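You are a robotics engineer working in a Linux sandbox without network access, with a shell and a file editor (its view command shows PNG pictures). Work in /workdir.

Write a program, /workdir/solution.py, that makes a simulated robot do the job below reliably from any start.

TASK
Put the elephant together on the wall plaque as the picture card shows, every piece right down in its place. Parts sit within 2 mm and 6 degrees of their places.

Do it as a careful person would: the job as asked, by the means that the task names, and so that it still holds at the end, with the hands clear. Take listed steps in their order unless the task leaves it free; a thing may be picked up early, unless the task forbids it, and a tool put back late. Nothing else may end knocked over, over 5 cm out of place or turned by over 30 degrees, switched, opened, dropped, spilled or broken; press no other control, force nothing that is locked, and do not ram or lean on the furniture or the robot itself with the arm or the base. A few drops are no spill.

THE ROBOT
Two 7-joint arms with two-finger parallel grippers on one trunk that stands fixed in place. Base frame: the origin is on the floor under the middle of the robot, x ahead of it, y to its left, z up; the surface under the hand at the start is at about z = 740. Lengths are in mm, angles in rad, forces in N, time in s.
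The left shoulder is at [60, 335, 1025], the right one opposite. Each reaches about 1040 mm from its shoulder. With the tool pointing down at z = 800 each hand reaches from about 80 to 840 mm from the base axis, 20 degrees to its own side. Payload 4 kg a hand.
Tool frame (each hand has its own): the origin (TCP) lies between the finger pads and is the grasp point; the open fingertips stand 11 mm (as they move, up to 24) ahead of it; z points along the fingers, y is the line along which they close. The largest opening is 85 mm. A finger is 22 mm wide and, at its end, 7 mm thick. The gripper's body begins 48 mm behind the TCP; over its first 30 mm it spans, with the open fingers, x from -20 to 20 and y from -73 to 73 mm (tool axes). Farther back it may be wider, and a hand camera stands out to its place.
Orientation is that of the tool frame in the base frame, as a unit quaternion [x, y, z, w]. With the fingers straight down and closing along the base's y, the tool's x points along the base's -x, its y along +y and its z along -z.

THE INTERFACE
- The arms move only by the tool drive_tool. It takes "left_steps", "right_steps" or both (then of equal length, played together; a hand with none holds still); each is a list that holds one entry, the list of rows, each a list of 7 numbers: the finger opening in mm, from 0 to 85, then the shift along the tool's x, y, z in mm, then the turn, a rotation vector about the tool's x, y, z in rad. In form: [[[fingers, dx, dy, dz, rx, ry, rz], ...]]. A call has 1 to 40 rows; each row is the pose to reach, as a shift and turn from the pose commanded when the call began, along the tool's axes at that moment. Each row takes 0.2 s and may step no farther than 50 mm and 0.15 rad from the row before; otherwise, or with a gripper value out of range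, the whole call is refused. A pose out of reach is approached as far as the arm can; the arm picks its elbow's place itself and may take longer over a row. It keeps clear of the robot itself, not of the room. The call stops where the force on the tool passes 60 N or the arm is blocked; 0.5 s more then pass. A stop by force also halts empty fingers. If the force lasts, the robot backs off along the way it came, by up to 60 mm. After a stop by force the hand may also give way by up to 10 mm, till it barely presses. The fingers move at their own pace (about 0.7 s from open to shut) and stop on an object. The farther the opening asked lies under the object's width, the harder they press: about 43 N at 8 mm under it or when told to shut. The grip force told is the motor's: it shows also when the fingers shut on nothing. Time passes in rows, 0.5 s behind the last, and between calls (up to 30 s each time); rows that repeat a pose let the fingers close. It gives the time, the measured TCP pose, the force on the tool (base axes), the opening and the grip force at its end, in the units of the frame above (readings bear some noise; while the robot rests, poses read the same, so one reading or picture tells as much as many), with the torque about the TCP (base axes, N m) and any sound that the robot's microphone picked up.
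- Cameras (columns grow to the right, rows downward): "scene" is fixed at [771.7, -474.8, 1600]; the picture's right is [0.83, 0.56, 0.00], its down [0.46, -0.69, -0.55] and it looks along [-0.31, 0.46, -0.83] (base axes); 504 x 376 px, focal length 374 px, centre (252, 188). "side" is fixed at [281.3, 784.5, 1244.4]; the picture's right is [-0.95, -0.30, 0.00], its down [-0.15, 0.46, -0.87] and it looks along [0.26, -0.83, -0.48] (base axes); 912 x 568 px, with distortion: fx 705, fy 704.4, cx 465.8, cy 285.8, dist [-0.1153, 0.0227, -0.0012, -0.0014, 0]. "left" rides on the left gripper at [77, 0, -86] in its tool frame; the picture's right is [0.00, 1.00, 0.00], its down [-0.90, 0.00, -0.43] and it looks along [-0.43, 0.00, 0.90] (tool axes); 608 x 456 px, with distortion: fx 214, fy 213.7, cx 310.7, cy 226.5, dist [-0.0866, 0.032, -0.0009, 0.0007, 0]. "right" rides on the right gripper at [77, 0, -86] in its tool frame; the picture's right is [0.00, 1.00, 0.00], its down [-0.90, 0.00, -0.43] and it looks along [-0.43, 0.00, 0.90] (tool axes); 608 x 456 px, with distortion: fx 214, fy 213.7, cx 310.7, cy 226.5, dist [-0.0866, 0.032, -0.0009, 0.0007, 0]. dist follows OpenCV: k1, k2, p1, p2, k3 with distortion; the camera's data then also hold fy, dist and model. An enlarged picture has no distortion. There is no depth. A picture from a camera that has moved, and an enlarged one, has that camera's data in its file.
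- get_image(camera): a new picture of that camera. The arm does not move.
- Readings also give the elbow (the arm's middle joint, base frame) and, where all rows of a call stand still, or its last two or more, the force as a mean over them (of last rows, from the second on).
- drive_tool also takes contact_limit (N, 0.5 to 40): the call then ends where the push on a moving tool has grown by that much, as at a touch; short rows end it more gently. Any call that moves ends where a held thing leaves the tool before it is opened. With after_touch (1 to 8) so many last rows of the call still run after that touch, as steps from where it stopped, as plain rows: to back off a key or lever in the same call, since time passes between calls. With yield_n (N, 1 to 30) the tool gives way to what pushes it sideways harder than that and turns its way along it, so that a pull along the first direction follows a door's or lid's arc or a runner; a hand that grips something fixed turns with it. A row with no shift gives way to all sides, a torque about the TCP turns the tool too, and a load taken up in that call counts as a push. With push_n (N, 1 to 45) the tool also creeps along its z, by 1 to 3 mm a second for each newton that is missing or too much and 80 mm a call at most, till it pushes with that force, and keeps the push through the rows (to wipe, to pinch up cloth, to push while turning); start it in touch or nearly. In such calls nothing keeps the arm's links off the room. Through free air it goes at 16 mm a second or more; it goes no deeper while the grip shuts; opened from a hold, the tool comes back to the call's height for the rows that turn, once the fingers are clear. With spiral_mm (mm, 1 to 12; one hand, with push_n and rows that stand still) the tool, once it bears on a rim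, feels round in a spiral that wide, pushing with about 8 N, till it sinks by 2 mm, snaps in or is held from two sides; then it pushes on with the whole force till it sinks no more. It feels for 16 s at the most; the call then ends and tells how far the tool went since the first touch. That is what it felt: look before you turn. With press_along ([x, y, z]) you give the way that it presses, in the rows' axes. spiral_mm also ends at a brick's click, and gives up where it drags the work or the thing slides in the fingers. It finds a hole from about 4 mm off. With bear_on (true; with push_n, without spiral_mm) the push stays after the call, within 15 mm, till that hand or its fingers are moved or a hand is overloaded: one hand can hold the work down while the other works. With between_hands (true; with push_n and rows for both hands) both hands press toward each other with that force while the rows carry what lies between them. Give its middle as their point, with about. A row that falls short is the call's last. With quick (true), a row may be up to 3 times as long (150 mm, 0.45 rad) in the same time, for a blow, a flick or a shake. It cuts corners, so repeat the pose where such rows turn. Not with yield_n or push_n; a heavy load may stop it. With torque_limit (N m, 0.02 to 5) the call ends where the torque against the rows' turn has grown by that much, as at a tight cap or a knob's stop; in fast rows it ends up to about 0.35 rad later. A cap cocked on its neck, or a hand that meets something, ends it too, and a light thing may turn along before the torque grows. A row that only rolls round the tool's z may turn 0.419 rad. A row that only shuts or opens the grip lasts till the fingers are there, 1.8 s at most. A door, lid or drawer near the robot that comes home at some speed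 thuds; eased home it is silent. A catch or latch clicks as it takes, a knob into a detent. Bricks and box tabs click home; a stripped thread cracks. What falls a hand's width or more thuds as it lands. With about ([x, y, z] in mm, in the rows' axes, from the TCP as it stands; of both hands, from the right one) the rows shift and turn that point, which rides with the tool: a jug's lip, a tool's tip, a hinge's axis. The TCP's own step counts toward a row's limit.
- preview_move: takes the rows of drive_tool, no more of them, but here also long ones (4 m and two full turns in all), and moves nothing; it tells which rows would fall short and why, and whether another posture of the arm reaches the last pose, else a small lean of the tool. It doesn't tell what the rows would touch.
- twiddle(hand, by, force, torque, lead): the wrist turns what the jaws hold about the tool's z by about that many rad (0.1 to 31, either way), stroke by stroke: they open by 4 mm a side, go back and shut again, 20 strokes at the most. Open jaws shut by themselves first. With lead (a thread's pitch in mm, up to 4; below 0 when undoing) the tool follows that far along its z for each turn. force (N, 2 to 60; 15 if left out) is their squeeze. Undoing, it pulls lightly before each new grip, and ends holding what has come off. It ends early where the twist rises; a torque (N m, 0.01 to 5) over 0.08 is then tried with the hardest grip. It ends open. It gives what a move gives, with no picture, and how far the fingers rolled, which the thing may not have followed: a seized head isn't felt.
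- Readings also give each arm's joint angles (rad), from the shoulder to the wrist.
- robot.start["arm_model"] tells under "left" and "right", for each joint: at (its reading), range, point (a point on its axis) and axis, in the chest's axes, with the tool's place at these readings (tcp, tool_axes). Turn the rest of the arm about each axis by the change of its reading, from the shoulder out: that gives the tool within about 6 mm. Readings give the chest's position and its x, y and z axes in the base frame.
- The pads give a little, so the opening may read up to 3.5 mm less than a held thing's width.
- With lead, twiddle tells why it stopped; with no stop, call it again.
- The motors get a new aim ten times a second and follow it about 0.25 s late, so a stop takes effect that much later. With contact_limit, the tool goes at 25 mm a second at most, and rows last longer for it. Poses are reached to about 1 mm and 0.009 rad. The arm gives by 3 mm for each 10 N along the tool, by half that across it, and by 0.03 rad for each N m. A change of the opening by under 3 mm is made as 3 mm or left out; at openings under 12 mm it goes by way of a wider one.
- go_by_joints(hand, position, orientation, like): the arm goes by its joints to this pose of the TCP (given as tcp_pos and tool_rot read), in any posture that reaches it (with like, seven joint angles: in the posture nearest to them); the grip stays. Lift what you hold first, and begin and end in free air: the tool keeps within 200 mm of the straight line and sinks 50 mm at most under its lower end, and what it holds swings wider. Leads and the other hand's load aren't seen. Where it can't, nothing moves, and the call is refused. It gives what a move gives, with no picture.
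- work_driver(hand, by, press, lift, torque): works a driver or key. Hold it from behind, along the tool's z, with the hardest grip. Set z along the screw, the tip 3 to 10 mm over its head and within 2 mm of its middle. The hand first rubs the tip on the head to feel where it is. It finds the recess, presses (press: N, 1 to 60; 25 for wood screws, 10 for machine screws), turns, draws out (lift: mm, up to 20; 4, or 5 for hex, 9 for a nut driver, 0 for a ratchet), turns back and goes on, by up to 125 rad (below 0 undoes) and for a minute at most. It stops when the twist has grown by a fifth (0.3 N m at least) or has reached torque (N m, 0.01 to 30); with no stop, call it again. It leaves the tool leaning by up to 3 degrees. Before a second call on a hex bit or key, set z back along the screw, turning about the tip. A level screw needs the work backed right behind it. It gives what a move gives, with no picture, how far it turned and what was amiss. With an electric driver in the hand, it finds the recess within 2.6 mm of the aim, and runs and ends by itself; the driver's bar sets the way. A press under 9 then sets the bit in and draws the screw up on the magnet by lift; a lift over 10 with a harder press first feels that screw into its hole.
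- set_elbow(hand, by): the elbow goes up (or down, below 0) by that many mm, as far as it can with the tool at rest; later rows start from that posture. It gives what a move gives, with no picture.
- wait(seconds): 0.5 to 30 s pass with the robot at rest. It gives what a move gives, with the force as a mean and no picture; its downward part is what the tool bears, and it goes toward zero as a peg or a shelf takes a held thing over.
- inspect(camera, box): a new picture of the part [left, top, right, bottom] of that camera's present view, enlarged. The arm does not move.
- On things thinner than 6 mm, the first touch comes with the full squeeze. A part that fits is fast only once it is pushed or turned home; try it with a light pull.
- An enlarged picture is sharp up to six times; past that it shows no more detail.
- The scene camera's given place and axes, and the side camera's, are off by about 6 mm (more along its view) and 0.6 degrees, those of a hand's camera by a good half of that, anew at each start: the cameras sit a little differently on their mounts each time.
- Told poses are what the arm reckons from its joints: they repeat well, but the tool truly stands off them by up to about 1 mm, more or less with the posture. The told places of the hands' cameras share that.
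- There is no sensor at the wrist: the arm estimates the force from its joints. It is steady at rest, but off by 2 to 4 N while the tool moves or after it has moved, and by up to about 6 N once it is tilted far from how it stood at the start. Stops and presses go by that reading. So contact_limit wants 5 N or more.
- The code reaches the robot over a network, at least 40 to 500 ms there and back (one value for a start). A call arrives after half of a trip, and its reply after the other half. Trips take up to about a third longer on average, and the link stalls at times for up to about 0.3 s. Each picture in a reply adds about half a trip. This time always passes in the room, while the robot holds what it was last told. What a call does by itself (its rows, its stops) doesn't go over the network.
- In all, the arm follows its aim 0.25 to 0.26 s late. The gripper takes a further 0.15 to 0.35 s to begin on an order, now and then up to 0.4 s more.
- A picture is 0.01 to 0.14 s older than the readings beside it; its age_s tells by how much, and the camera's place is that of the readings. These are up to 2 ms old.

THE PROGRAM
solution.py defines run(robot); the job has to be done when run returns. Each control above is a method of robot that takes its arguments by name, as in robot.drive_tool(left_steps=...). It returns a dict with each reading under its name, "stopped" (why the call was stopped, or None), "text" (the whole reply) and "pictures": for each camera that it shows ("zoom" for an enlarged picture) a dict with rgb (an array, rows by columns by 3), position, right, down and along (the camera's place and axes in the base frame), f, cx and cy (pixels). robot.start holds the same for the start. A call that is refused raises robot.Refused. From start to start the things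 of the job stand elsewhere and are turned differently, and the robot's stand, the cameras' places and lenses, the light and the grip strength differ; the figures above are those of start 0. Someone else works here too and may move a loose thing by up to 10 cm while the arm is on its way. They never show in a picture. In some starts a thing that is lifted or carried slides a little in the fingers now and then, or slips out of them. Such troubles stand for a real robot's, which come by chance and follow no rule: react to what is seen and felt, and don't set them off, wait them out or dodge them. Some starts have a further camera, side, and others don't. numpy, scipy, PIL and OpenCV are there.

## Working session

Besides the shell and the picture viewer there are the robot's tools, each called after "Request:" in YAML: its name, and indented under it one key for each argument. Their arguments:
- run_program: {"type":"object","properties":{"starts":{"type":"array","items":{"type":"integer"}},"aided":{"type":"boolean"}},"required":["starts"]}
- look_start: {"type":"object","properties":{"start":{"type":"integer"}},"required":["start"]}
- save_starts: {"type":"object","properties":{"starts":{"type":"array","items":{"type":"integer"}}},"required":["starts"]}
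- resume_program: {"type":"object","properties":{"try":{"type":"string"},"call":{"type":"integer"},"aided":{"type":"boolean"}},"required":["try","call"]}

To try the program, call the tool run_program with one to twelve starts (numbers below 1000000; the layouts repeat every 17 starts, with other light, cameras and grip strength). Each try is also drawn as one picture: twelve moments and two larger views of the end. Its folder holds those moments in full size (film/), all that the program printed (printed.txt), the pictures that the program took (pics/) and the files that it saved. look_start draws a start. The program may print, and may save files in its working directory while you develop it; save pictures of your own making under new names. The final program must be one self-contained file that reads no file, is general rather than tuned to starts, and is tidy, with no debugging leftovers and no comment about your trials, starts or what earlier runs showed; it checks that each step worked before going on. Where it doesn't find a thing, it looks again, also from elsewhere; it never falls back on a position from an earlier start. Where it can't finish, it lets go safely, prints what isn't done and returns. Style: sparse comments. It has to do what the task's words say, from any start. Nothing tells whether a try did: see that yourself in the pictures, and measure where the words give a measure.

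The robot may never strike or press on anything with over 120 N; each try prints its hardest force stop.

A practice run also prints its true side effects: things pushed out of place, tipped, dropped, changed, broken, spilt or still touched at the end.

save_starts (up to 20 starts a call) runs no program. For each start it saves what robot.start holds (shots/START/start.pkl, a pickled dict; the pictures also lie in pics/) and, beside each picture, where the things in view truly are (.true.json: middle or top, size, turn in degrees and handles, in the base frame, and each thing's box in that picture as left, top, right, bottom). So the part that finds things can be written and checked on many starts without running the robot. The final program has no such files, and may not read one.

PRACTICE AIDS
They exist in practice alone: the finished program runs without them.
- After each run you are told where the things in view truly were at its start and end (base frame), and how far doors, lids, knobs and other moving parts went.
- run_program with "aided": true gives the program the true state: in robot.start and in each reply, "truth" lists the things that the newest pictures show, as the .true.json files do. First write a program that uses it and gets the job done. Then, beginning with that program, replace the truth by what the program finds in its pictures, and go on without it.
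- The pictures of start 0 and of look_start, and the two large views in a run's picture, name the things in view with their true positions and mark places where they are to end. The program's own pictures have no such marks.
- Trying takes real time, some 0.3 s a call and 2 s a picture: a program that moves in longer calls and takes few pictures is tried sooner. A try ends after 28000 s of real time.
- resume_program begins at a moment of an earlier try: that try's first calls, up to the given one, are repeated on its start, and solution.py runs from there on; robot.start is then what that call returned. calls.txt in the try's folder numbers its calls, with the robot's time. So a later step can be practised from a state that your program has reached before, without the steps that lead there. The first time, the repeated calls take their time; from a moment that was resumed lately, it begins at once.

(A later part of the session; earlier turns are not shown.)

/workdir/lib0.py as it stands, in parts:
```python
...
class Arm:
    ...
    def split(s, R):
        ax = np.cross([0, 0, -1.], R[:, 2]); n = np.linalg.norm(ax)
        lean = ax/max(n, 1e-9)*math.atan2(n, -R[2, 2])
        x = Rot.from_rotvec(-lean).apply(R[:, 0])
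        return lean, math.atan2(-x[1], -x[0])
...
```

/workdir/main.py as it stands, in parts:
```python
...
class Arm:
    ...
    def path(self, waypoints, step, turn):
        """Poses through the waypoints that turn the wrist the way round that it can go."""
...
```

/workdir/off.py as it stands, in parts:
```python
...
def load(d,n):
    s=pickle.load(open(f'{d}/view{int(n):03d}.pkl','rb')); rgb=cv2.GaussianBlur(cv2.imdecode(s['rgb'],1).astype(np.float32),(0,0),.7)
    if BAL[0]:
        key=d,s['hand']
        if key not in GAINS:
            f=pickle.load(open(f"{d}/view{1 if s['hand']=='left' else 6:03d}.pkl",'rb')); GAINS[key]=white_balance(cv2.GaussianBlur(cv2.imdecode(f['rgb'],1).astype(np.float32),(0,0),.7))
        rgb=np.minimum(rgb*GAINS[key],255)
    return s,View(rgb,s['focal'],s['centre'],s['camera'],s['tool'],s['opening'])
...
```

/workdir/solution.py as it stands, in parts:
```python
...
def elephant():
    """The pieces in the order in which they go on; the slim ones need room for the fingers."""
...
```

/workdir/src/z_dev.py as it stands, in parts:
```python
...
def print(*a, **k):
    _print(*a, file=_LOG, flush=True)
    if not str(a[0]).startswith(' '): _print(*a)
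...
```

Request:
run_program:
  starts: [1201,1202,1203,1204,1205,1206,1207,1208,1209,1210,1211,1212]
  aided: false

```text
start 1201: the program ran to its end; ended at 475 s after 274 calls; force stops 0; side effects: none; picture: runs/038_start1201/film.png
truly, at the start (base frame, mm): body piece middle [501.0, 285.0, 762.0], turned -156.0 degrees; head piece middle [503.0, -160.0, 762.0], turned 104.0 degrees; trunk piece middle [486.0, -246.0, 756.0], turned 104.0 degrees; front leg piece middle [604.0, 379.0, 756.0], turned -52.0 degrees; hind leg piece middle [615.0, -146.0, 756.0], turned 50.0 degrees; tail piece middle [693.0, 203.0, 756.0], turned -105.0 degrees; ear piece middle [743.0, 268.0, 753.0], turned -156.0 degrees; saddle cloth piece middle [634.0, -236.0, 753.0], turned -55.0 degrees; mirror boss middle [711.0, -228.0, 757.0], turned -109.0 degrees; wall plaque middle [590.0, 40.0, 754.0], turned -90.0 degrees; cream project board middle [640.0, 40.0, 744.0], turned -90.0 degrees
truly, at the end (base frame, mm): body piece middle [607.0, 19.0, 768.0], turned -90.0 degrees; head piece middle [620.0, 89.0, 768.0], turned -91.0 degrees; trunk piece middle [620.0, 130.0, 762.0], turned -90.0 degrees; front leg piece middle [552.0, 51.0, 762.0], turned -90.0 degrees; hind leg piece middle [553.0, -21.0, 762.0], turned -90.0 degrees; tail piece middle [593.0, -47.0, 762.0], turned -90.0 degrees; ear piece middle [616.0, 73.0, 776.0], turned -91.0 degrees; saddle cloth piece middle [610.0, 15.0, 776.0], turned -90.0 degrees; mirror boss middle [604.0, 15.0, 780.0], turned -108.0 degrees
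The elephant is together.

start 1202: the program ran to its end; ended at 665 s after 368 calls; force stops 0; side effects: none; picture: runs/038_start1202/film.png
truly, at the start (base frame, mm): body piece middle [553.0, 244.0, 762.0], turned 167.0 degrees; head piece middle [542.0, -190.0, 762.0], turned -38.0 degrees; trunk piece middle [604.0, -292.0, 756.0], turned -65.0 degrees; front leg piece middle [653.0, 324.0, 756.0], turned 164.0 degrees; hind leg piece middle [660.0, -212.0, 756.0], turned -124.0 degrees; tail piece middle [676.0, 173.0, 756.0], turned -125.0 degrees; ear piece middle [774.0, 216.0, 753.0], turned 170.0 degrees; saddle cloth piece middle [728.0, -335.0, 753.0], turned -3.0 degrees; mirror boss middle [757.0, -273.0, 757.0], turned -102.0 degrees; wall plaque middle [640.0, -10.0, 754.0], turned -90.0 degrees; cream project board middle [690.0, -10.0, 744.0], turned -90.0 degrees
truly, at the end (base frame, mm): body piece middle [657.0, -31.0, 768.0], turned -90.0 degrees; head piece middle [669.0, 40.0, 768.0], turned -89.0 degrees; trunk piece middle [669.0, 80.0, 762.0], turned -90.0 degrees; front leg piece middle [601.0, 1.0, 762.0], turned -90.0 degrees; hind leg piece middle [602.0, -71.0, 762.0], turned -90.0 degrees; tail piece middle [643.0, -97.0, 762.0], turned -90.0 degrees; ear piece middle [665.0, 24.0, 776.0], turned -90.0 degrees; saddle cloth piece middle [660.0, -35.0, 776.0], turned -90.0 degrees; mirror boss middle [655.0, -34.0, 780.0], turned -102.0 degrees
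tail: it slipped out of the fingers; looking again
trunk: it is not where it was; looking again
hind leg: it slipped out of the fingers; looking again
The elephant is together.

start 1203: the program ran to its end; ended at 539 s after 312 calls; force stops 0; side effects: none; picture: runs/038_start1203/film.png
truly, at the start (base frame, mm): body piece middle [498.0, 247.0, 762.0], turned 92.0 degrees; head piece middle [500.0, -136.0, 762.0], turned -39.0 degrees; trunk piece middle [519.0, -285.0, 756.0], turned -143.0 degrees; front leg piece middle [610.0, 336.0, 756.0], turned -10.0 degrees; hind leg piece middle [615.0, -146.0, 756.0], turned 50.0 degrees; tail piece middle [633.0, 260.0, 756.0], turned -84.0 degrees; ear piece middle [739.0, 289.0, 753.0], turned 81.0 degrees; saddle cloth piece middle [611.0, -244.0, 753.0], turned 120.0 degrees; mirror boss middle [663.0, -326.0, 750.0], turned -175.0 degrees; wall plaque middle [590.0, 40.0, 754.0], turned -90.0 degrees; cream project board middle [640.0, 40.0, 744.0], turned -90.0 degrees
truly, at the end (base frame, mm): body piece middle [607.0, 19.0, 768.0], turned -90.0 degrees; head piece middle [620.0, 90.0, 768.0], turned -90.0 degrees; trunk piece middle [620.0, 131.0, 762.0], turned -90.0 degrees; front leg piece middle [552.0, 51.0, 762.0], turned -90.0 degrees; hind leg piece middle [552.0, -21.0, 762.0], turned -90.0 degrees; tail piece middle [593.0, -46.0, 762.0], turned -90.0 degrees; ear piece middle [616.0, 73.0, 776.0], turned -90.0 degrees; saddle cloth piece middle [610.0, 15.0, 776.0], turned -90.0 degrees; mirror boss middle [605.0, 16.0, 780.0], turned 146.0 degrees
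head: it slipped out of the fingers; looking again
The elephant is together.

start 1204: the program ran to its end; ended at 518 s after 298 calls; force stops 0; side effects: none; picture: runs/038_start1204/film.png
truly, at the start (base frame, mm): body piece middle [536.0, 257.0, 762.0], turned -70.0 degrees; head piece middle [530.0, -150.0, 762.0], turned -140.0 degrees; trunk piece middle [470.0, -283.0, 756.0], turned 82.0 degrees; front leg piece middle [610.0, 336.0, 756.0], turned -10.0 degrees; hind leg piece middle [615.0, -146.0, 756.0], turned 50.0 degrees; tail piece middle [712.0, 165.0, 756.0], turned -5.0 degrees; ear piece middle [750.0, 272.0, 753.0], turned 152.0 degrees; saddle cloth piece middle [663.0, -252.0, 753.0], turned 49.0 degrees; mirror boss middle [781.0, -180.0, 757.0], turned -127.0 degrees; wall plaque middle [590.0, 40.0, 754.0], turned -90.0 degrees; cream project board middle [640.0, 40.0, 744.0], turned -90.0 degrees
truly, at the end (base frame, mm): body piece middle [607.0, 19.0, 768.0], turned -90.0 degrees; head piece middle [619.0, 89.0, 768.0], turned -90.0 degrees; trunk piece middle [620.0, 130.0, 762.0], turned -90.0 degrees; front leg piece middle [551.0, 51.0, 762.0], turned -90.0 degrees; hind leg piece middle [552.0, -21.0, 762.0], turned -90.0 degrees; tail piece middle [592.0, -47.0, 762.0], turned -90.0 degrees; ear piece middle [615.0, 74.0, 776.0], turned -90.0 degrees; saddle cloth piece middle [610.0, 15.0, 776.0], turned -90.0 degrees; mirror boss middle [604.0, 15.0, 780.0], turned -127.0 degrees
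tail: it slipped out of the fingers; looking again
The elephant is together.

start 1205: the program ran to its end; ended at 462 s after 295 calls; force stops 0; side effects: none; picture: runs/038_start1205/film.png
truly, at the start (base frame, mm): body piece middle [586.0, 257.0, 762.0], turned -70.0 degrees; head piece middle [536.0, -172.0, 762.0], turned -139.0 degrees; trunk piece middle [568.0, -295.0, 756.0], turned -79.0 degrees; front leg piece middle [661.0, 373.0, 756.0], turned -159.0 degrees; hind leg piece middle [632.0, -138.0, 756.0], turned -17.0 degrees; tail piece middle [737.0, 211.0, 756.0], turned -7.0 degrees; ear piece middle [797.0, 320.0, 753.0], turned 125.0 degrees; saddle cloth piece middle [684.0, -235.0, 753.0], turned -55.0 degrees; mirror boss middle [793.0, -270.0, 757.0], turned 176.0 degrees; wall plaque middle [640.0, 40.0, 754.0], turned -90.0 degrees; cream project board middle [690.0, 40.0, 744.0], turned -90.0 degrees
truly, at the end (base frame, mm): body piece middle [657.0, 20.0, 768.0], turned -90.0 degrees; head piece middle [669.0, 89.0, 768.0], turned -90.0 degrees; trunk piece middle [670.0, 130.0, 762.0], turned -90.0 degrees; front leg piece middle [601.0, 52.0, 762.0], turned -90.0 degrees; hind leg piece middle [602.0, -20.0, 762.0], turned -90.0 degrees; tail piece middle [643.0, -46.0, 762.0], turned -89.0 degrees; ear piece middle [665.0, 73.0, 776.0], turned -90.0 degrees; saddle cloth piece middle [660.0, 15.0, 776.0], turned -89.0 degrees; mirror boss middle [654.0, 15.0, 780.0], turned 176.0 degrees
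The elephant is together.

start 1206: the program ran to its end; ended at 431 s after 272 calls; force stops 0; side effects: none; picture: runs/038_start1206/film.png
truly, at the start (base frame, mm): body piece middle [522.0, 314.0, 762.0], turned 16.0 degrees; head piece middle [530.0, -150.0, 762.0], turned -140.0 degrees; trunk piece middle [493.0, -305.0, 756.0], turned -155.0 degrees; front leg piece middle [610.0, 336.0, 756.0], turned -10.0 degrees; hind leg piece middle [615.0, -146.0, 756.0], turned 50.0 degrees; tail piece middle [626.0, 223.0, 756.0], turned -125.0 degrees; ear piece middle [724.0, 263.0, 753.0], turned 71.0 degrees; saddle cloth piece middle [634.0, -235.0, 753.0], turned -55.0 degrees; mirror boss middle [741.0, -196.0, 757.0], turned 50.0 degrees; wall plaque middle [590.0, 40.0, 754.0], turned -90.0 degrees; cream project board middle [640.0, 40.0, 744.0], turned -90.0 degrees
truly, at the end (base frame, mm): body piece middle [607.0, 19.0, 768.0], turned -90.0 degrees; head piece middle [619.0, 90.0, 768.0], turned -90.0 degrees; trunk piece middle [620.0, 130.0, 762.0], turned -90.0 degrees; front leg piece middle [552.0, 51.0, 762.0], turned -90.0 degrees; hind leg piece middle [552.0, -21.0, 762.0], turned -90.0 degrees; tail piece middle [592.0, -47.0, 762.0], turned -90.0 degrees; ear piece middle [615.0, 73.0, 776.0], turned -90.0 degrees; saddle cloth piece middle [609.0, 15.0, 776.0], turned -90.0 degrees; mirror boss middle [604.0, 15.0, 780.0], turned 51.0 degrees
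The elephant is together.

start 1207: the program ran to its end; ended at 875 s after 402 calls; force stops 0; side effects: none; picture: runs/038_start1207/film.png
truly, at the start (base frame, mm): body piece middle [468.0, 219.0, 761.0], turned 168.0 degrees; head piece middle [530.0, -150.0, 762.0], turned -140.0 degrees; trunk piece middle [480.0, -291.0, 756.0], turned 91.0 degrees; front leg piece middle [610.0, 336.0, 756.0], turned -10.0 degrees; hind leg piece middle [615.0, -146.0, 756.0], turned 50.0 degrees; tail piece middle [626.0, 223.0, 756.0], turned -125.0 degrees; ear piece middle [728.0, 248.0, 753.0], turned -44.0 degrees; saddle cloth piece middle [638.0, -299.0, 753.0], turned 149.0 degrees; mirror boss middle [762.0, -242.0, 757.0], turned 42.0 degrees; wall plaque middle [590.0, 40.0, 754.0], turned -90.0 degrees; cream project board middle [640.0, 40.0, 744.0], turned -90.0 degrees
truly, at the end (base frame, mm): body piece middle [606.0, 20.0, 768.0], turned -90.0 degrees; head piece middle [619.0, 89.0, 768.0], turned -90.0 degrees; trunk piece middle [620.0, 130.0, 762.0], turned -90.0 degrees; front leg piece middle [552.0, 51.0, 762.0], turned -90.0 degrees; hind leg piece middle [552.0, -21.0, 762.0], turned -90.0 degrees; tail piece middle [593.0, -46.0, 762.0], turned -90.0 degrees; ear piece middle [616.0, 73.0, 776.0], turned -89.0 degrees; saddle cloth piece middle [609.0, 15.0, 776.0], turned -90.0 degrees; mirror boss middle [603.0, 15.0, 780.0], turned 36.0 degrees
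body: it slipped out of the fingers; looking again
body: it is not where it was; looking again
front leg: it is not where it was; looking again
saddle cloth: it slipped out of the fingers; looking again
The elephant is together.

start 1208: the program ran to its end; ended at 564 s after 313 calls; force stops 0; side effects: none; picture: runs/038_start1208/film.png
truly, at the start (base frame, mm): body piece middle [489.0, 318.0, 762.0], turned 108.0 degrees; head piece middle [523.0, -143.0, 762.0], turned 11.0 degrees; trunk piece middle [499.0, -290.0, 756.0], turned -80.0 degrees; front leg piece middle [610.0, 336.0, 756.0], turned -10.0 degrees; hind leg piece middle [658.0, -164.0, 756.0], turned -148.0 degrees; tail piece middle [667.0, 259.0, 756.0], turned -2.0 degrees; ear piece middle [744.0, 300.0, 753.0], turned -171.0 degrees; saddle cloth piece middle [621.0, -284.0, 753.0], turned -34.0 degrees; mirror boss middle [728.0, -195.0, 757.0], turned -54.0 degrees; wall plaque middle [590.0, 40.0, 754.0], turned -90.0 degrees; cream project board middle [640.0, 40.0, 744.0], turned -90.0 degrees
truly, at the end (base frame, mm): body piece middle [607.0, 20.0, 768.0], turned -90.0 degrees; head piece middle [619.0, 90.0, 768.0], turned -90.0 degrees; trunk piece middle [620.0, 130.0, 762.0], turned -90.0 degrees; front leg piece middle [551.0, 52.0, 762.0], turned -90.0 degrees; hind leg piece middle [553.0, -20.0, 762.0], turned -90.0 degrees; tail piece middle [594.0, -46.0, 762.0], turned -90.0 degrees; ear piece middle [616.0, 74.0, 776.0], turned -89.0 degrees; saddle cloth piece middle [610.0, 15.0, 776.0], turned -90.0 degrees; mirror boss middle [605.0, 15.0, 780.0], turned -54.0 degrees
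saddle cloth: it is not where it was; looking again
The elephant is together.

start 1209: the program ran to its end; ended at 516 s after 296 calls; force stops 0; side effects: none; picture: runs/038_start1209/film.png
truly, at the start (base frame, mm): body piece middle [485.0, 335.0, 762.0], turned 125.0 degrees; head piece middle [519.0, -81.0, 762.0], turned -96.0 degrees; trunk piece middle [479.0, -258.0, 755.0], turned 109.0 degrees; front leg piece middle [610.0, 386.0, 756.0], turned -10.0 degrees; hind leg piece middle [596.0, -76.0, 756.0], turned -178.0 degrees; tail piece middle [617.0, 302.0, 756.0], turned -89.0 degrees; ear piece middle [723.0, 329.0, 753.0], turned 139.0 degrees; saddle cloth piece middle [677.0, -203.0, 753.0], turned -132.0 degrees; mirror boss middle [558.0, -233.0, 757.0], turned -93.0 degrees; wall plaque middle [590.0, 90.0, 754.0], turned -90.0 degrees; cream project board middle [640.0, 90.0, 744.0], turned -90.0 degrees
truly, at the end (base frame, mm): body piece middle [607.0, 69.0, 768.0], turned -90.0 degrees; head piece middle [620.0, 139.0, 768.0], turned -90.0 degrees; trunk piece middle [620.0, 180.0, 762.0], turned -90.0 degrees; front leg piece middle [552.0, 102.0, 762.0], turned -90.0 degrees; hind leg piece middle [553.0, 30.0, 762.0], turned -90.0 degrees; tail piece middle [593.0, 4.0, 762.0], turned -90.0 degrees; ear piece middle [616.0, 124.0, 776.0], turned -90.0 degrees; saddle cloth piece middle [610.0, 65.0, 776.0], turned -90.0 degrees; mirror boss middle [604.0, 66.0, 780.0], turned -94.0 degrees
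The elephant is together.

start 1210: the program ran to its end; ended at 461 s after 272 calls; force stops 0; side effects: none; picture: runs/038_start1210/film.png
truly, at the start (base frame, mm): body piece middle [505.0, 282.0, 762.0], turned -151.0 degrees; head piece middle [520.0, -171.0, 762.0], turned -163.0 degrees; trunk piece middle [488.0, -262.0, 756.0], turned 20.0 degrees; front leg piece middle [610.0, 336.0, 756.0], turned -10.0 degrees; hind leg piece middle [615.0, -146.0, 756.0], turned 50.0 degrees; tail piece middle [626.0, 223.0, 756.0], turned -125.0 degrees; ear piece middle [726.0, 308.0, 753.0], turned -163.0 degrees; saddle cloth piece middle [634.0, -235.0, 753.0], turned -55.0 degrees; mirror boss middle [753.0, -191.0, 757.0], turned -81.0 degrees; wall plaque middle [590.0, 40.0, 754.0], turned -90.0 degrees; cream project board middle [640.0, 40.0, 744.0], turned -90.0 degrees
truly, at the end (base frame, mm): body piece middle [606.0, 19.0, 768.0], turned -90.0 degrees; head piece middle [619.0, 90.0, 768.0], turned -90.0 degrees; trunk piece middle [620.0, 130.0, 762.0], turned -90.0 degrees; front leg piece middle [551.0, 52.0, 762.0], turned -90.0 degrees; hind leg piece middle [552.0, -20.0, 762.0], turned -90.0 degrees; tail piece middle [593.0, -46.0, 762.0], turned -91.0 degrees; ear piece middle [616.0, 73.0, 776.0], turned -90.0 degrees; saddle cloth piece middle [609.0, 15.0, 776.0], turned -89.0 degrees; mirror boss middle [604.0, 15.0, 780.0], turned -81.0 degrees
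The elephant is together.

start 1211: the program ran to its end; ended at 521 s after 287 calls; force stops 0; side effects: none; picture: runs/038_start1211/film.png
truly, at the start (base frame, mm): body piece middle [518.0, 392.0, 762.0], turned -127.0 degrees; head piece middle [463.0, -119.0, 759.0], turned 84.0 degrees; trunk piece middle [516.0, -194.0, 756.0], turned 114.0 degrees; front leg piece middle [610.0, 436.0, 756.0], turned -10.0 degrees; hind leg piece middle [615.0, -46.0, 756.0], turned 50.0 degrees; tail piece middle [625.0, 323.0, 756.0], turned -125.0 degrees; ear piece middle [762.0, 364.0, 753.0], turned -127.0 degrees; saddle cloth piece middle [653.0, -206.0, 752.0], turned 105.0 degrees; mirror boss middle [776.0, -137.0, 757.0], turned -73.0 degrees; wall plaque middle [590.0, 140.0, 754.0], turned -90.0 degrees; cream project board middle [640.0, 140.0, 744.0], turned -90.0 degrees
truly, at the end (base frame, mm): body piece middle [607.0, 120.0, 768.0], turned -90.0 degrees; head piece middle [620.0, 189.0, 768.0], turned -90.0 degrees; trunk piece middle [619.0, 230.0, 762.0], turned -90.0 degrees; front leg piece middle [551.0, 152.0, 762.0], turned -90.0 degrees; hind leg piece middle [552.0, 80.0, 762.0], turned -90.0 degrees; tail piece middle [593.0, 54.0, 762.0], turned -90.0 degrees; ear piece middle [616.0, 173.0, 776.0], turned -90.0 degrees; saddle cloth piece middle [609.0, 116.0, 776.0], turned -90.0 degrees; mirror boss middle [604.0, 116.0, 780.0], turned -74.0 degrees; wall plaque middle [591.0, 140.0, 754.0], turned -90.0 degrees
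The elephant is together.

start 1212: the program ran to its end; ended at 499 s after 303 calls; force stops 0; side effects: none; picture: runs/038_start1212/film.png
truly, at the start (base frame, mm): body piece middle [518.0, 316.0, 762.0], turned 130.0 degrees; head piece middle [500.0, -135.0, 762.0], turned -69.0 degrees; trunk piece middle [496.0, -277.0, 756.0], turned 98.0 degrees; front leg piece middle [610.0, 336.0, 756.0], turned -10.0 degrees; hind leg piece middle [615.0, -146.0, 756.0], turned 50.0 degrees; tail piece middle [654.0, 216.0, 756.0], turned 92.0 degrees; ear piece middle [741.0, 290.0, 753.0], turned -80.0 degrees; saddle cloth piece middle [668.0, -236.0, 753.0], turned -59.0 degrees; mirror boss middle [764.0, -209.0, 757.0], turned 157.0 degrees; wall plaque middle [590.0, 40.0, 754.0], turned -90.0 degrees; cream project board middle [640.0, 40.0, 744.0], turned -90.0 degrees
truly, at the end (base frame, mm): body piece middle [607.0, 19.0, 768.0], turned -90.0 degrees; head piece middle [620.0, 89.0, 768.0], turned -90.0 degrees; trunk piece middle [620.0, 130.0, 762.0], turned -90.0 degrees; front leg piece middle [552.0, 51.0, 762.0], turned -90.0 degrees; hind leg piece middle [552.0, -21.0, 762.0], turned -90.0 degrees; tail piece middle [593.0, -46.0, 762.0], turned -90.0 degrees; ear piece middle [616.0, 72.0, 776.0], turned -91.0 degrees; saddle cloth piece middle [610.0, 15.0, 776.0], turned -90.0 degrees; mirror boss middle [605.0, 15.0, 780.0], turned 157.0 degrees
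hind leg: it slipped out of the fingers; looking again
The elephant is together.
```

```bash
cd /workdir && python3 - <<'E'
import glob,cv2,numpy as np,os
ims=[]
for s in range(1201,1213):
    fs=sorted(glob.glob(f'runs/038_start{s}/pics/*.png'))
    im=cv2.imread(fs[-1]); im=cv2.resize(im,(400,300),interpolation=cv2.INTER_AREA)
    cv2.putText(im,f'{s} {os.path.basename(fs[-1])}',(4,16),0,.5,(255,255,255),2); ims.append(im)
cv2.imwrite('final_sheet.png',np.vstack([np.hstack(ims[i:i+4]) for i in (0,4,8)]))
E
cat runs/038_start1207/printed.txt | tail -8; tail -4 runs/038_start1207/calls.txt | cut -c1-200; grep -il "thud" runs/038_*/calls.txt runs/038_*/printed.txt; python3 - <<'E'
import glob,json
f=glob.glob('/workdir/shots/0/**/*scene*.true.json',recursive=True)[0]
print(str(json.load(open(f)))[:1500])
E
```

```text
body: it slipped out of the fingers; looking again
body: it is not where it was; looking again
front leg: it is not where it was; looking again
saddle cloth: it slipped out of the fingers; looking again
The elephant is together.
399 867.5 s drive_tool
400 867.8 s inspect
401 870.5 s drive_tool
402 875.0 s drive_tool
{'time_s': 0.0, 'things': [{'name': 'body piece', 'centre': [468.0, 219.0, 761.0], 'size': [103.0, 58.0, 28.0], 'yaw': 168.0, 'tilt': 8, 'foot_top_z': [739.0, 783.0], 'box': [283, 123, 315, 148]}, {'name': 'head piece', 'centre': [530.0, -150.0, 762.0], 'size': [53.0, 54.0, 28.0], 'yaw': -140.0, 'tilt': 0, 'foot_top_z': [748.0, 775.0], 'box': [236, 228, 257, 250]}, {'name': 'trunk piece', 'centre': [480.0, -291.0, 756.0], 'size': [44.0, 69.0, 17.0], 'yaw': 91.0, 'tilt': 0, 'foot_top_z': [748.0, 765.0], 'box': [179, 269, 211, 286]}, {'name': 'front leg piece', 'centre': [610.0, 336.0, 756.0], 'size': [26.0, 48.0, 17.0], 'yaw': -10.0, 'tilt': 0,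 'foot_top_z': [748.0, 765.0], 'box': [349, 123, 366, 139]}, {'name': 'hind leg piece', 'centre': [615.0, -146.0, 756.0], 'size': [42.0, 52.0, 17.0], 'yaw': 50.0, 'tilt': 0, 'foot_top_z': [748.0, 765.0], 'box': [265, 244, 287, 266]}, {'name': 'tail piece', 'centre': [626.0, 223.0, 756.0], 'size': [29.0, 61.0, 17.0], 'yaw': -125.0, 'tilt': 0, 'foot_top_z': [748.0, 765.0], 'box': [337, 149, 356, 166]}, {'name': 'ear piece', 'centre': [728.0, 249.0, 753.0], 'size': [31.0, 46.0, 10.0], 'yaw': -44.0, 'tilt': 0, 'foot_top_z': [748.0, 758.0], 'box': [374, 162, 391, 173]}, {'name': 'saddle cloth piece', 'centre': [638.0, -299.0, 753.0], 'size': [52.0, 53.0, 10.0], 'yaw': 149.0, 'tilt': 16, 'foot_top_z': [739.0, 768.0], 'box': [235, 301, 261, 330]}, {'name': 'mirror boss', 'centre': [762.0, -242.0, 757.0], 'size': [20.0, 20.0, 19.0], 'yaw': 43.0,
```

View /workdir/final_sheet.png

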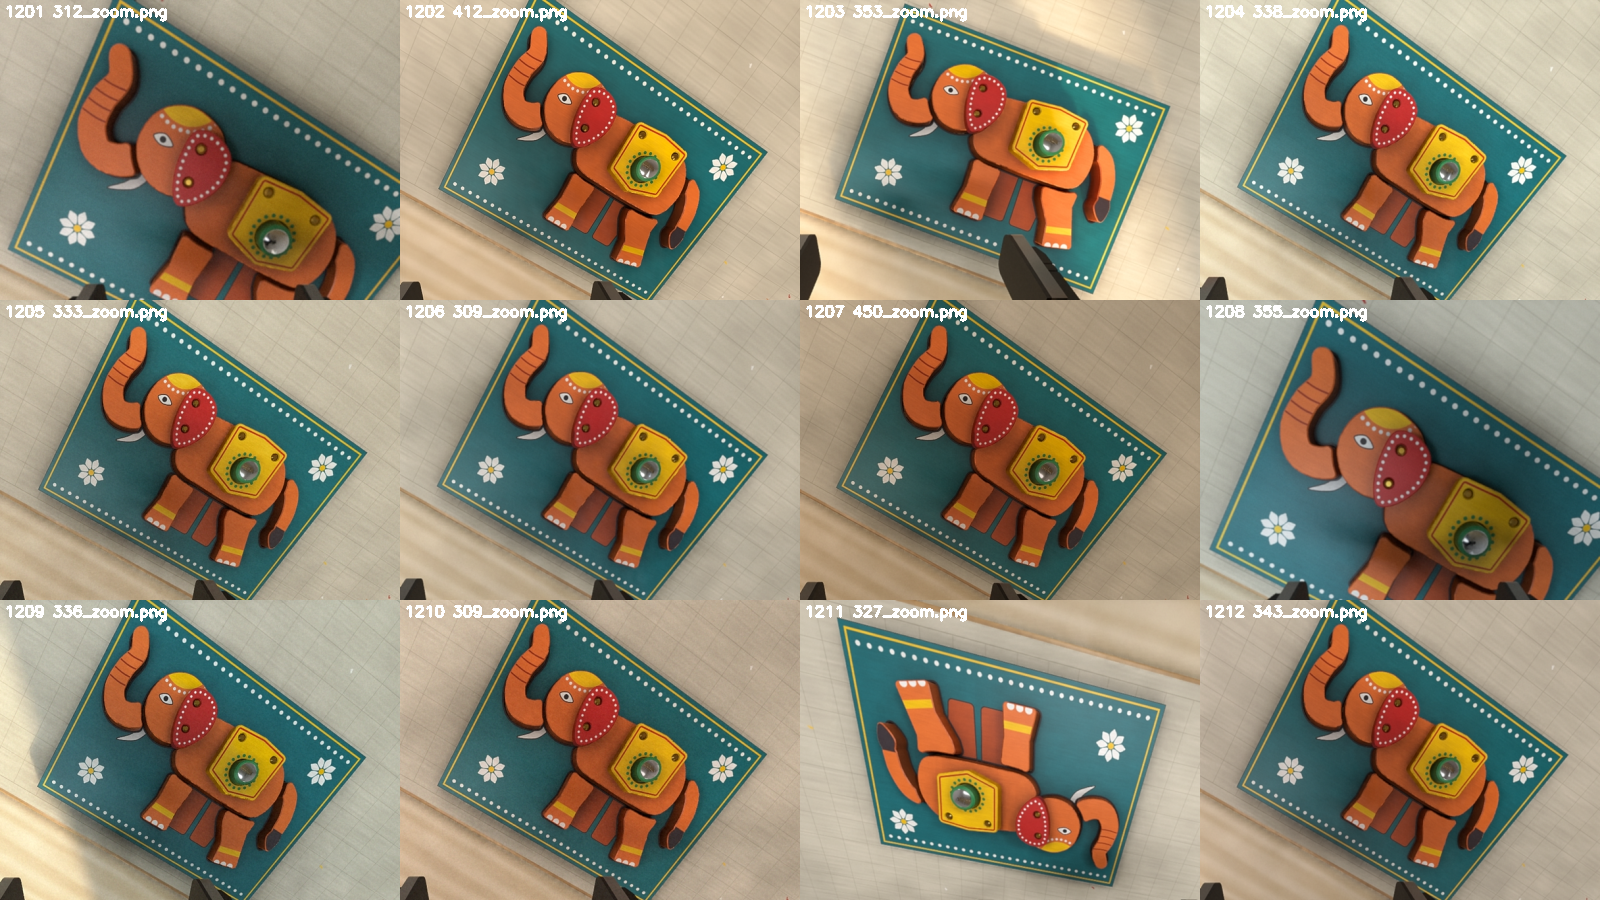

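Request:
run_program:
  starts: [1213,1214,1215,1216,1217]
  aided: false

```text
start 1213: the program ran to its end; ended at 517 s after 305 calls; force stops 0; side effects: none; picture: runs/039_start1213/film.png
truly, at the start (base frame, mm): body piece middle [568.0, 185.0, 762.0], turned -30.0 degrees; head piece middle [516.0, -196.0, 760.0], turned -67.0 degrees; trunk piece middle [582.0, -324.0, 756.0], turned 123.0 degrees; front leg piece middle [660.0, 286.0, 756.0], turned -10.0 degrees; hind leg piece middle [650.0, -178.0, 756.0], turned -97.0 degrees; tail piece middle [750.0, 161.0, 756.0], turned -146.0 degrees; ear piece middle [771.0, 246.0, 753.0], turned -148.0 degrees; saddle cloth piece middle [684.0, -285.0, 753.0], turned -55.0 degrees; mirror boss middle [808.0, -281.0, 757.0], turned 107.0 degrees; wall plaque middle [640.0, -10.0, 754.0], turned -90.0 degrees; cream project board middle [690.0, -10.0, 744.0], turned -90.0 degrees
truly, at the end (base frame, mm): body piece middle [657.0, -30.0, 768.0], turned -90.0 degrees; head piece middle [670.0, 40.0, 768.0], turned -90.0 degrees; trunk piece middle [670.0, 80.0, 762.0], turned -90.0 degrees; front leg piece middle [602.0, 2.0, 762.0], turned -90.0 degrees; hind leg piece middle [602.0, -70.0, 762.0], turned -90.0 degrees; tail piece middle [643.0, -96.0, 762.0], turned -90.0 degrees; ear piece middle [666.0, 24.0, 776.0], turned -90.0 degrees; saddle cloth piece middle [660.0, -34.0, 776.0], turned -90.0 degrees; mirror boss middle [654.0, -34.0, 780.0], turned 107.0 degrees
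body: it slipped out of the fingers; looking again
The elephant is together.

start 1214: the program ran to its end; ended at 470 s after 302 calls; force stops 0; side effects: none; picture: runs/039_start1214/film.png
truly, at the start (base frame, mm): body piece middle [502.0, 355.0, 762.0], turned -11.0 degrees; head piece middle [506.0, -96.0, 762.0], turned 133.0 degrees; trunk piece middle [511.0, -207.0, 756.0], turned -57.0 degrees; front leg piece middle [610.0, 386.0, 756.0], turned -10.0 degrees; hind leg piece middle [647.0, -77.0, 756.0], turned -91.0 degrees; tail piece middle [626.0, 273.0, 756.0], turned -125.0 degrees; ear piece middle [727.0, 350.0, 753.0], turned 175.0 degrees; saddle cloth piece middle [634.0, -186.0, 753.0], turned -55.0 degrees; mirror boss middle [703.0, -201.0, 757.0], turned -65.0 degrees; wall plaque middle [590.0, 90.0, 754.0], turned -90.0 degrees; cream project board middle [640.0, 90.0, 744.0], turned -90.0 degrees
truly, at the end (base frame, mm): body piece middle [606.0, 69.0, 768.0], turned -90.0 degrees; head piece middle [619.0, 139.0, 768.0], turned -90.0 degrees; trunk piece middle [620.0, 180.0, 762.0], turned -90.0 degrees; front leg piece middle [551.0, 101.0, 762.0], turned -90.0 degrees; hind leg piece middle [551.0, 29.0, 762.0], turned -90.0 degrees; tail piece middle [593.0, 3.0, 762.0], turned -90.0 degrees; ear piece middle [615.0, 123.0, 776.0], turned -90.0 degrees; saddle cloth piece middle [610.0, 65.0, 776.0], turned -90.0 degrees; mirror boss middle [604.0, 65.0, 780.0], turned -59.0 degrees
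saddle cloth: it slipped out of the fingers; looking again
The elephant is together.

start 1215: the program ran to its end; ended at 635 s after 337 calls; force stops 0; side effects: none; picture: runs/039_start1215/film.png
truly, at the start (base frame, mm): body piece middle [501.0, 242.0, 762.0], turned -27.0 degrees; head piece middle [530.0, -150.0, 762.0], turned -140.0 degrees; trunk piece middle [551.0, -302.0, 756.0], turned -153.0 degrees; front leg piece middle [610.0, 336.0, 756.0], turned -10.0 degrees; hind leg piece middle [640.0, -156.0, 756.0], turned 100.0 degrees; tail piece middle [640.0, 243.0, 756.0], turned -57.0 degrees; ear piece middle [739.0, 256.0, 753.0], turned -73.0 degrees; saddle cloth piece middle [715.0, -249.0, 753.0], turned -75.0 degrees; mirror boss middle [451.0, -146.0, 750.0], turned 85.0 degrees; wall plaque middle [590.0, 40.0, 754.0], turned -90.0 degrees; cream project board middle [640.0, 40.0, 744.0], turned -90.0 degrees
truly, at the end (base frame, mm): body piece middle [607.0, 19.0, 768.0], turned -90.0 degrees; head piece middle [620.0, 89.0, 768.0], turned -90.0 degrees; trunk piece middle [620.0, 130.0, 762.0], turned -90.0 degrees; front leg piece middle [552.0, 51.0, 762.0], turned -90.0 degrees; hind leg piece middle [551.0, -21.0, 762.0], turned -90.0 degrees; tail piece middle [593.0, -46.0, 762.0], turned -90.0 degrees; ear piece middle [616.0, 73.0, 776.0], turned -90.0 degrees; saddle cloth piece middle [610.0, 15.0, 776.0], turned -90.0 degrees; mirror boss middle [605.0, 15.0, 780.0], turned 30.0 degrees
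front leg: it slipped out of the fingers; looking again
front leg: it is not where it was; looking again
The elephant is together.

start 1216: the program ran to its end; ended at 475 s after 295 calls; force stops 0; side effects: none; picture: runs/039_start1216/film.png
truly, at the start (base frame, mm): body piece middle [522.0, 291.0, 762.0], turned 103.0 degrees; head piece middle [510.0, -169.0, 762.0], turned -176.0 degrees; trunk piece middle [517.0, -264.0, 756.0], turned 112.0 degrees; front leg piece middle [597.0, 375.0, 756.0], turned 26.0 degrees; hind leg piece middle [615.0, -146.0, 756.0], turned 50.0 degrees; tail piece middle [626.0, 223.0, 756.0], turned -125.0 degrees; ear piece middle [739.0, 307.0, 753.0], turned -6.0 degrees; saddle cloth piece middle [659.0, -291.0, 753.0], turned -135.0 degrees; mirror boss middle [653.0, -211.0, 757.0], turned 111.0 degrees; wall plaque middle [590.0, 40.0, 754.0], turned -90.0 degrees; cream project board middle [640.0, 40.0, 744.0], turned -90.0 degrees
truly, at the end (base frame, mm): body piece middle [607.0, 19.0, 768.0], turned -90.0 degrees; head piece middle [619.0, 90.0, 768.0], turned -90.0 degrees; trunk piece middle [620.0, 130.0, 762.0], turned -90.0 degrees; front leg piece middle [552.0, 51.0, 762.0], turned -90.0 degrees; hind leg piece middle [551.0, -20.0, 762.0], turned -90.0 degrees; tail piece middle [593.0, -46.0, 762.0], turned -90.0 degrees; ear piece middle [615.0, 74.0, 776.0], turned -90.0 degrees; saddle cloth piece middle [610.0, 16.0, 776.0], turned -90.0 degrees; mirror boss middle [604.0, 16.0, 780.0], turned 112.0 degrees
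trunk: it is not where it was; looking again
The elephant is together.

start 1217: the program ran to its end; ended at 466 s after 295 calls; force stops 0; side effects: none; picture: runs/039_start1217/film.png
truly, at the start (base frame, mm): body piece middle [463.0, 235.0, 760.0], turned -47.0 degrees; head piece middle [485.0, -144.0, 762.0], turned -44.0 degrees; trunk piece middle [490.0, -308.0, 754.0], turned 144.0 degrees; front leg piece middle [610.0, 336.0, 756.0], turned -10.0 degrees; hind leg piece middle [658.0, -177.0, 756.0], turned 127.0 degrees; tail piece middle [626.0, 223.0, 756.0], turned -125.0 degrees; ear piece middle [702.0, 271.0, 753.0], turned -119.0 degrees; saddle cloth piece middle [669.0, -253.0, 753.0], turned 5.0 degrees; mirror boss middle [773.0, -232.0, 757.0], turned -125.0 degrees; wall plaque middle [590.0, 40.0, 754.0], turned -90.0 degrees; cream project board middle [640.0, 40.0, 744.0], turned -90.0 degrees
truly, at the end (base frame, mm): body piece middle [607.0, 19.0, 768.0], turned -90.0 degrees; head piece middle [619.0, 90.0, 768.0], turned -89.0 degrees; trunk piece middle [620.0, 131.0, 762.0], turned -90.0 degrees; front leg piece middle [551.0, 52.0, 762.0], turned -90.0 degrees; hind leg piece middle [552.0, -20.0, 762.0], turned -90.0 degrees; tail piece middle [593.0, -46.0, 762.0], turned -90.0 degrees; ear piece middle [615.0, 74.0, 776.0], turned -89.0 degrees; saddle cloth piece middle [609.0, 15.0, 776.0], turned -90.0 degrees; mirror boss middle [604.0, 15.0, 780.0], turned -124.0 degrees
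The elephant is together.
```

```bash
cd /workdir && python3 - <<'E'
import numpy as np, glob, cv2, os, main
# true end x,y: body head trunk front hind tail ear saddle boss, with the plaque's middle at the start
R={1201:((590,40),"607 19 620 89 620 130 552 51 553 -21 593 -47 616 73 610 15 604 15"),
1202:((640,-10),"657 -31 669 40 669 80 601 1 602 -71 643 -97 665 24 660 -35 655 -34"),
1203:((590,40),"607 19 620 90 620 131 552 51 552 -21 593 -46 616 73 610 15 605 16"),
1204:((590,40),"607 19 619 89 620 130 551 51 552 -21 592 -47 615 74 610 15 604 15"),
1205:((640,40),"657 20 669 89 670 130 601 52 602 -20 643 -46 665 73 660 15 654 15"),
1206:((590,40),"607 19 619 90 620 130 552 51 552 -21 592 -47 615 73 609 15 604 15"),
1207:((590,40),"606 20 619 89 620 130 552 51 552 -21 593 -46 616 73 609 15 603 15"),
1208:((590,40),"607 20 619 90 620 130 551 52 553 -20 594 -46 616 74 610 15 605 15"),
1209:((590,90),"607 69 620 139 620 180 552 102 553 30 593 4 616 124 610 65 604 66"),
1210:((590,40),"606 19 619 90 620 130 551 52 552 -20 593 -46 616 73 609 15 604 15"),
1211:((590,140),"607 120 620 189 619 230 551 152 552 80 593 54 616 173 609 116 604 116"),
1212:((590,40),"607 19 620 89 620 130 552 51 552 -21 593 -46 616 72 610 15 605 15"),
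1213:((640,-10),"657 -30 670 40 670 80 602 2 602 -70 643 -96 666 24 660 -34 654 -34"),
1214:((590,90),"606 69 619 139 620 180 551 101 551 29 593 3 615 123 610 65 604 65"),
1215:((590,40),"607 19 620 89 620 130 552 51 551 -21 593 -46 616 73 610 15 605 15"),
1216:((590,40),"607 19 619 90 620 130 552 51 551 -20 593 -46 615 74 610 16 604 16"),
1217:((590,40),"607 19 619 90 620 131 551 52 552 -20 593 -46 615 74 609 15 604 15")}
P={p.name:p for p in main.elephant()}
order=['body','head','trunk','front leg','hind leg','tail','ear','saddle cloth','mirror boss']
nom=[]
for n in order:
    o=P[n].outline+P[n].home[:2,3]; c=(o.min(0)+o.max(0))/2; nom.append((c[1],-c[0]))
nom=np.array(nom)
off=np.array([np.array(v.split(),float).reshape(9,2)-c-nom for c,v in R.values()])
print('mean offset',off.mean(0).round(1).tolist()); print('max per piece',np.linalg.norm(off,axis=2).max(0).round(1))
ims=[cv2.resize(cv2.imread(sorted(glob.glob(f'runs/039_start{s}/pics/*.png'))[-1]),(320,240),interpolation=cv2.INTER_AREA) for s in range(1213,1218)]
cv2.imwrite('final_sheet2.png',np.hstack(ims))
E
echo slips $(cat runs/03[89]_*/printed.txt | grep -c slipped) in $(grep -l slipped runs/03[89]_*/printed.txt | wc -l); echo notwhere $(cat runs/03[89]_*/printed.txt | grep -c "not where") in $(grep -l "not where" runs/03[89]_*/printed.txt | wc -l); md5sum solution.py runs/039_start1217/solution.py runs/038_start1201/solution.py
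```

```text
mean offset [[0.7, 0.1], [0.5, 0.1], [0.5, 0.1], [0.5, 0.1], [0.4, 0.4], [0.6, 0.2], [0.4, 0.1], [0.5, 0.2], [0.6, 0.4]]
max per piece [1.2 1.3 1.1 1.2 1.7 1.8 1.6 1.3 1.7]
slips 10 in 8
notwhere 6 in 5
e4b1071356abbf2ba5c900bfb48050f3  solution.py
e4b1071356abbf2ba5c900bfb48050f3  runs/039_start1217/solution.py
e4b1071356abbf2ba5c900bfb48050f3  runs/038_start1201/solution.py
```

View /workdir/final_sheet2.png

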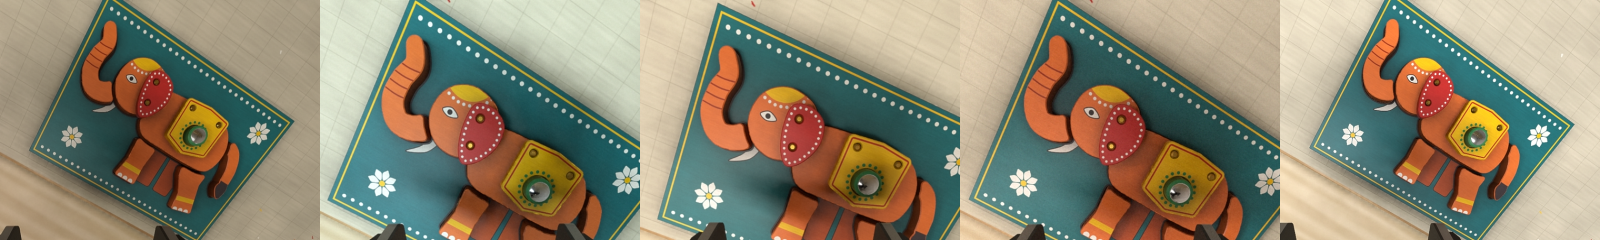

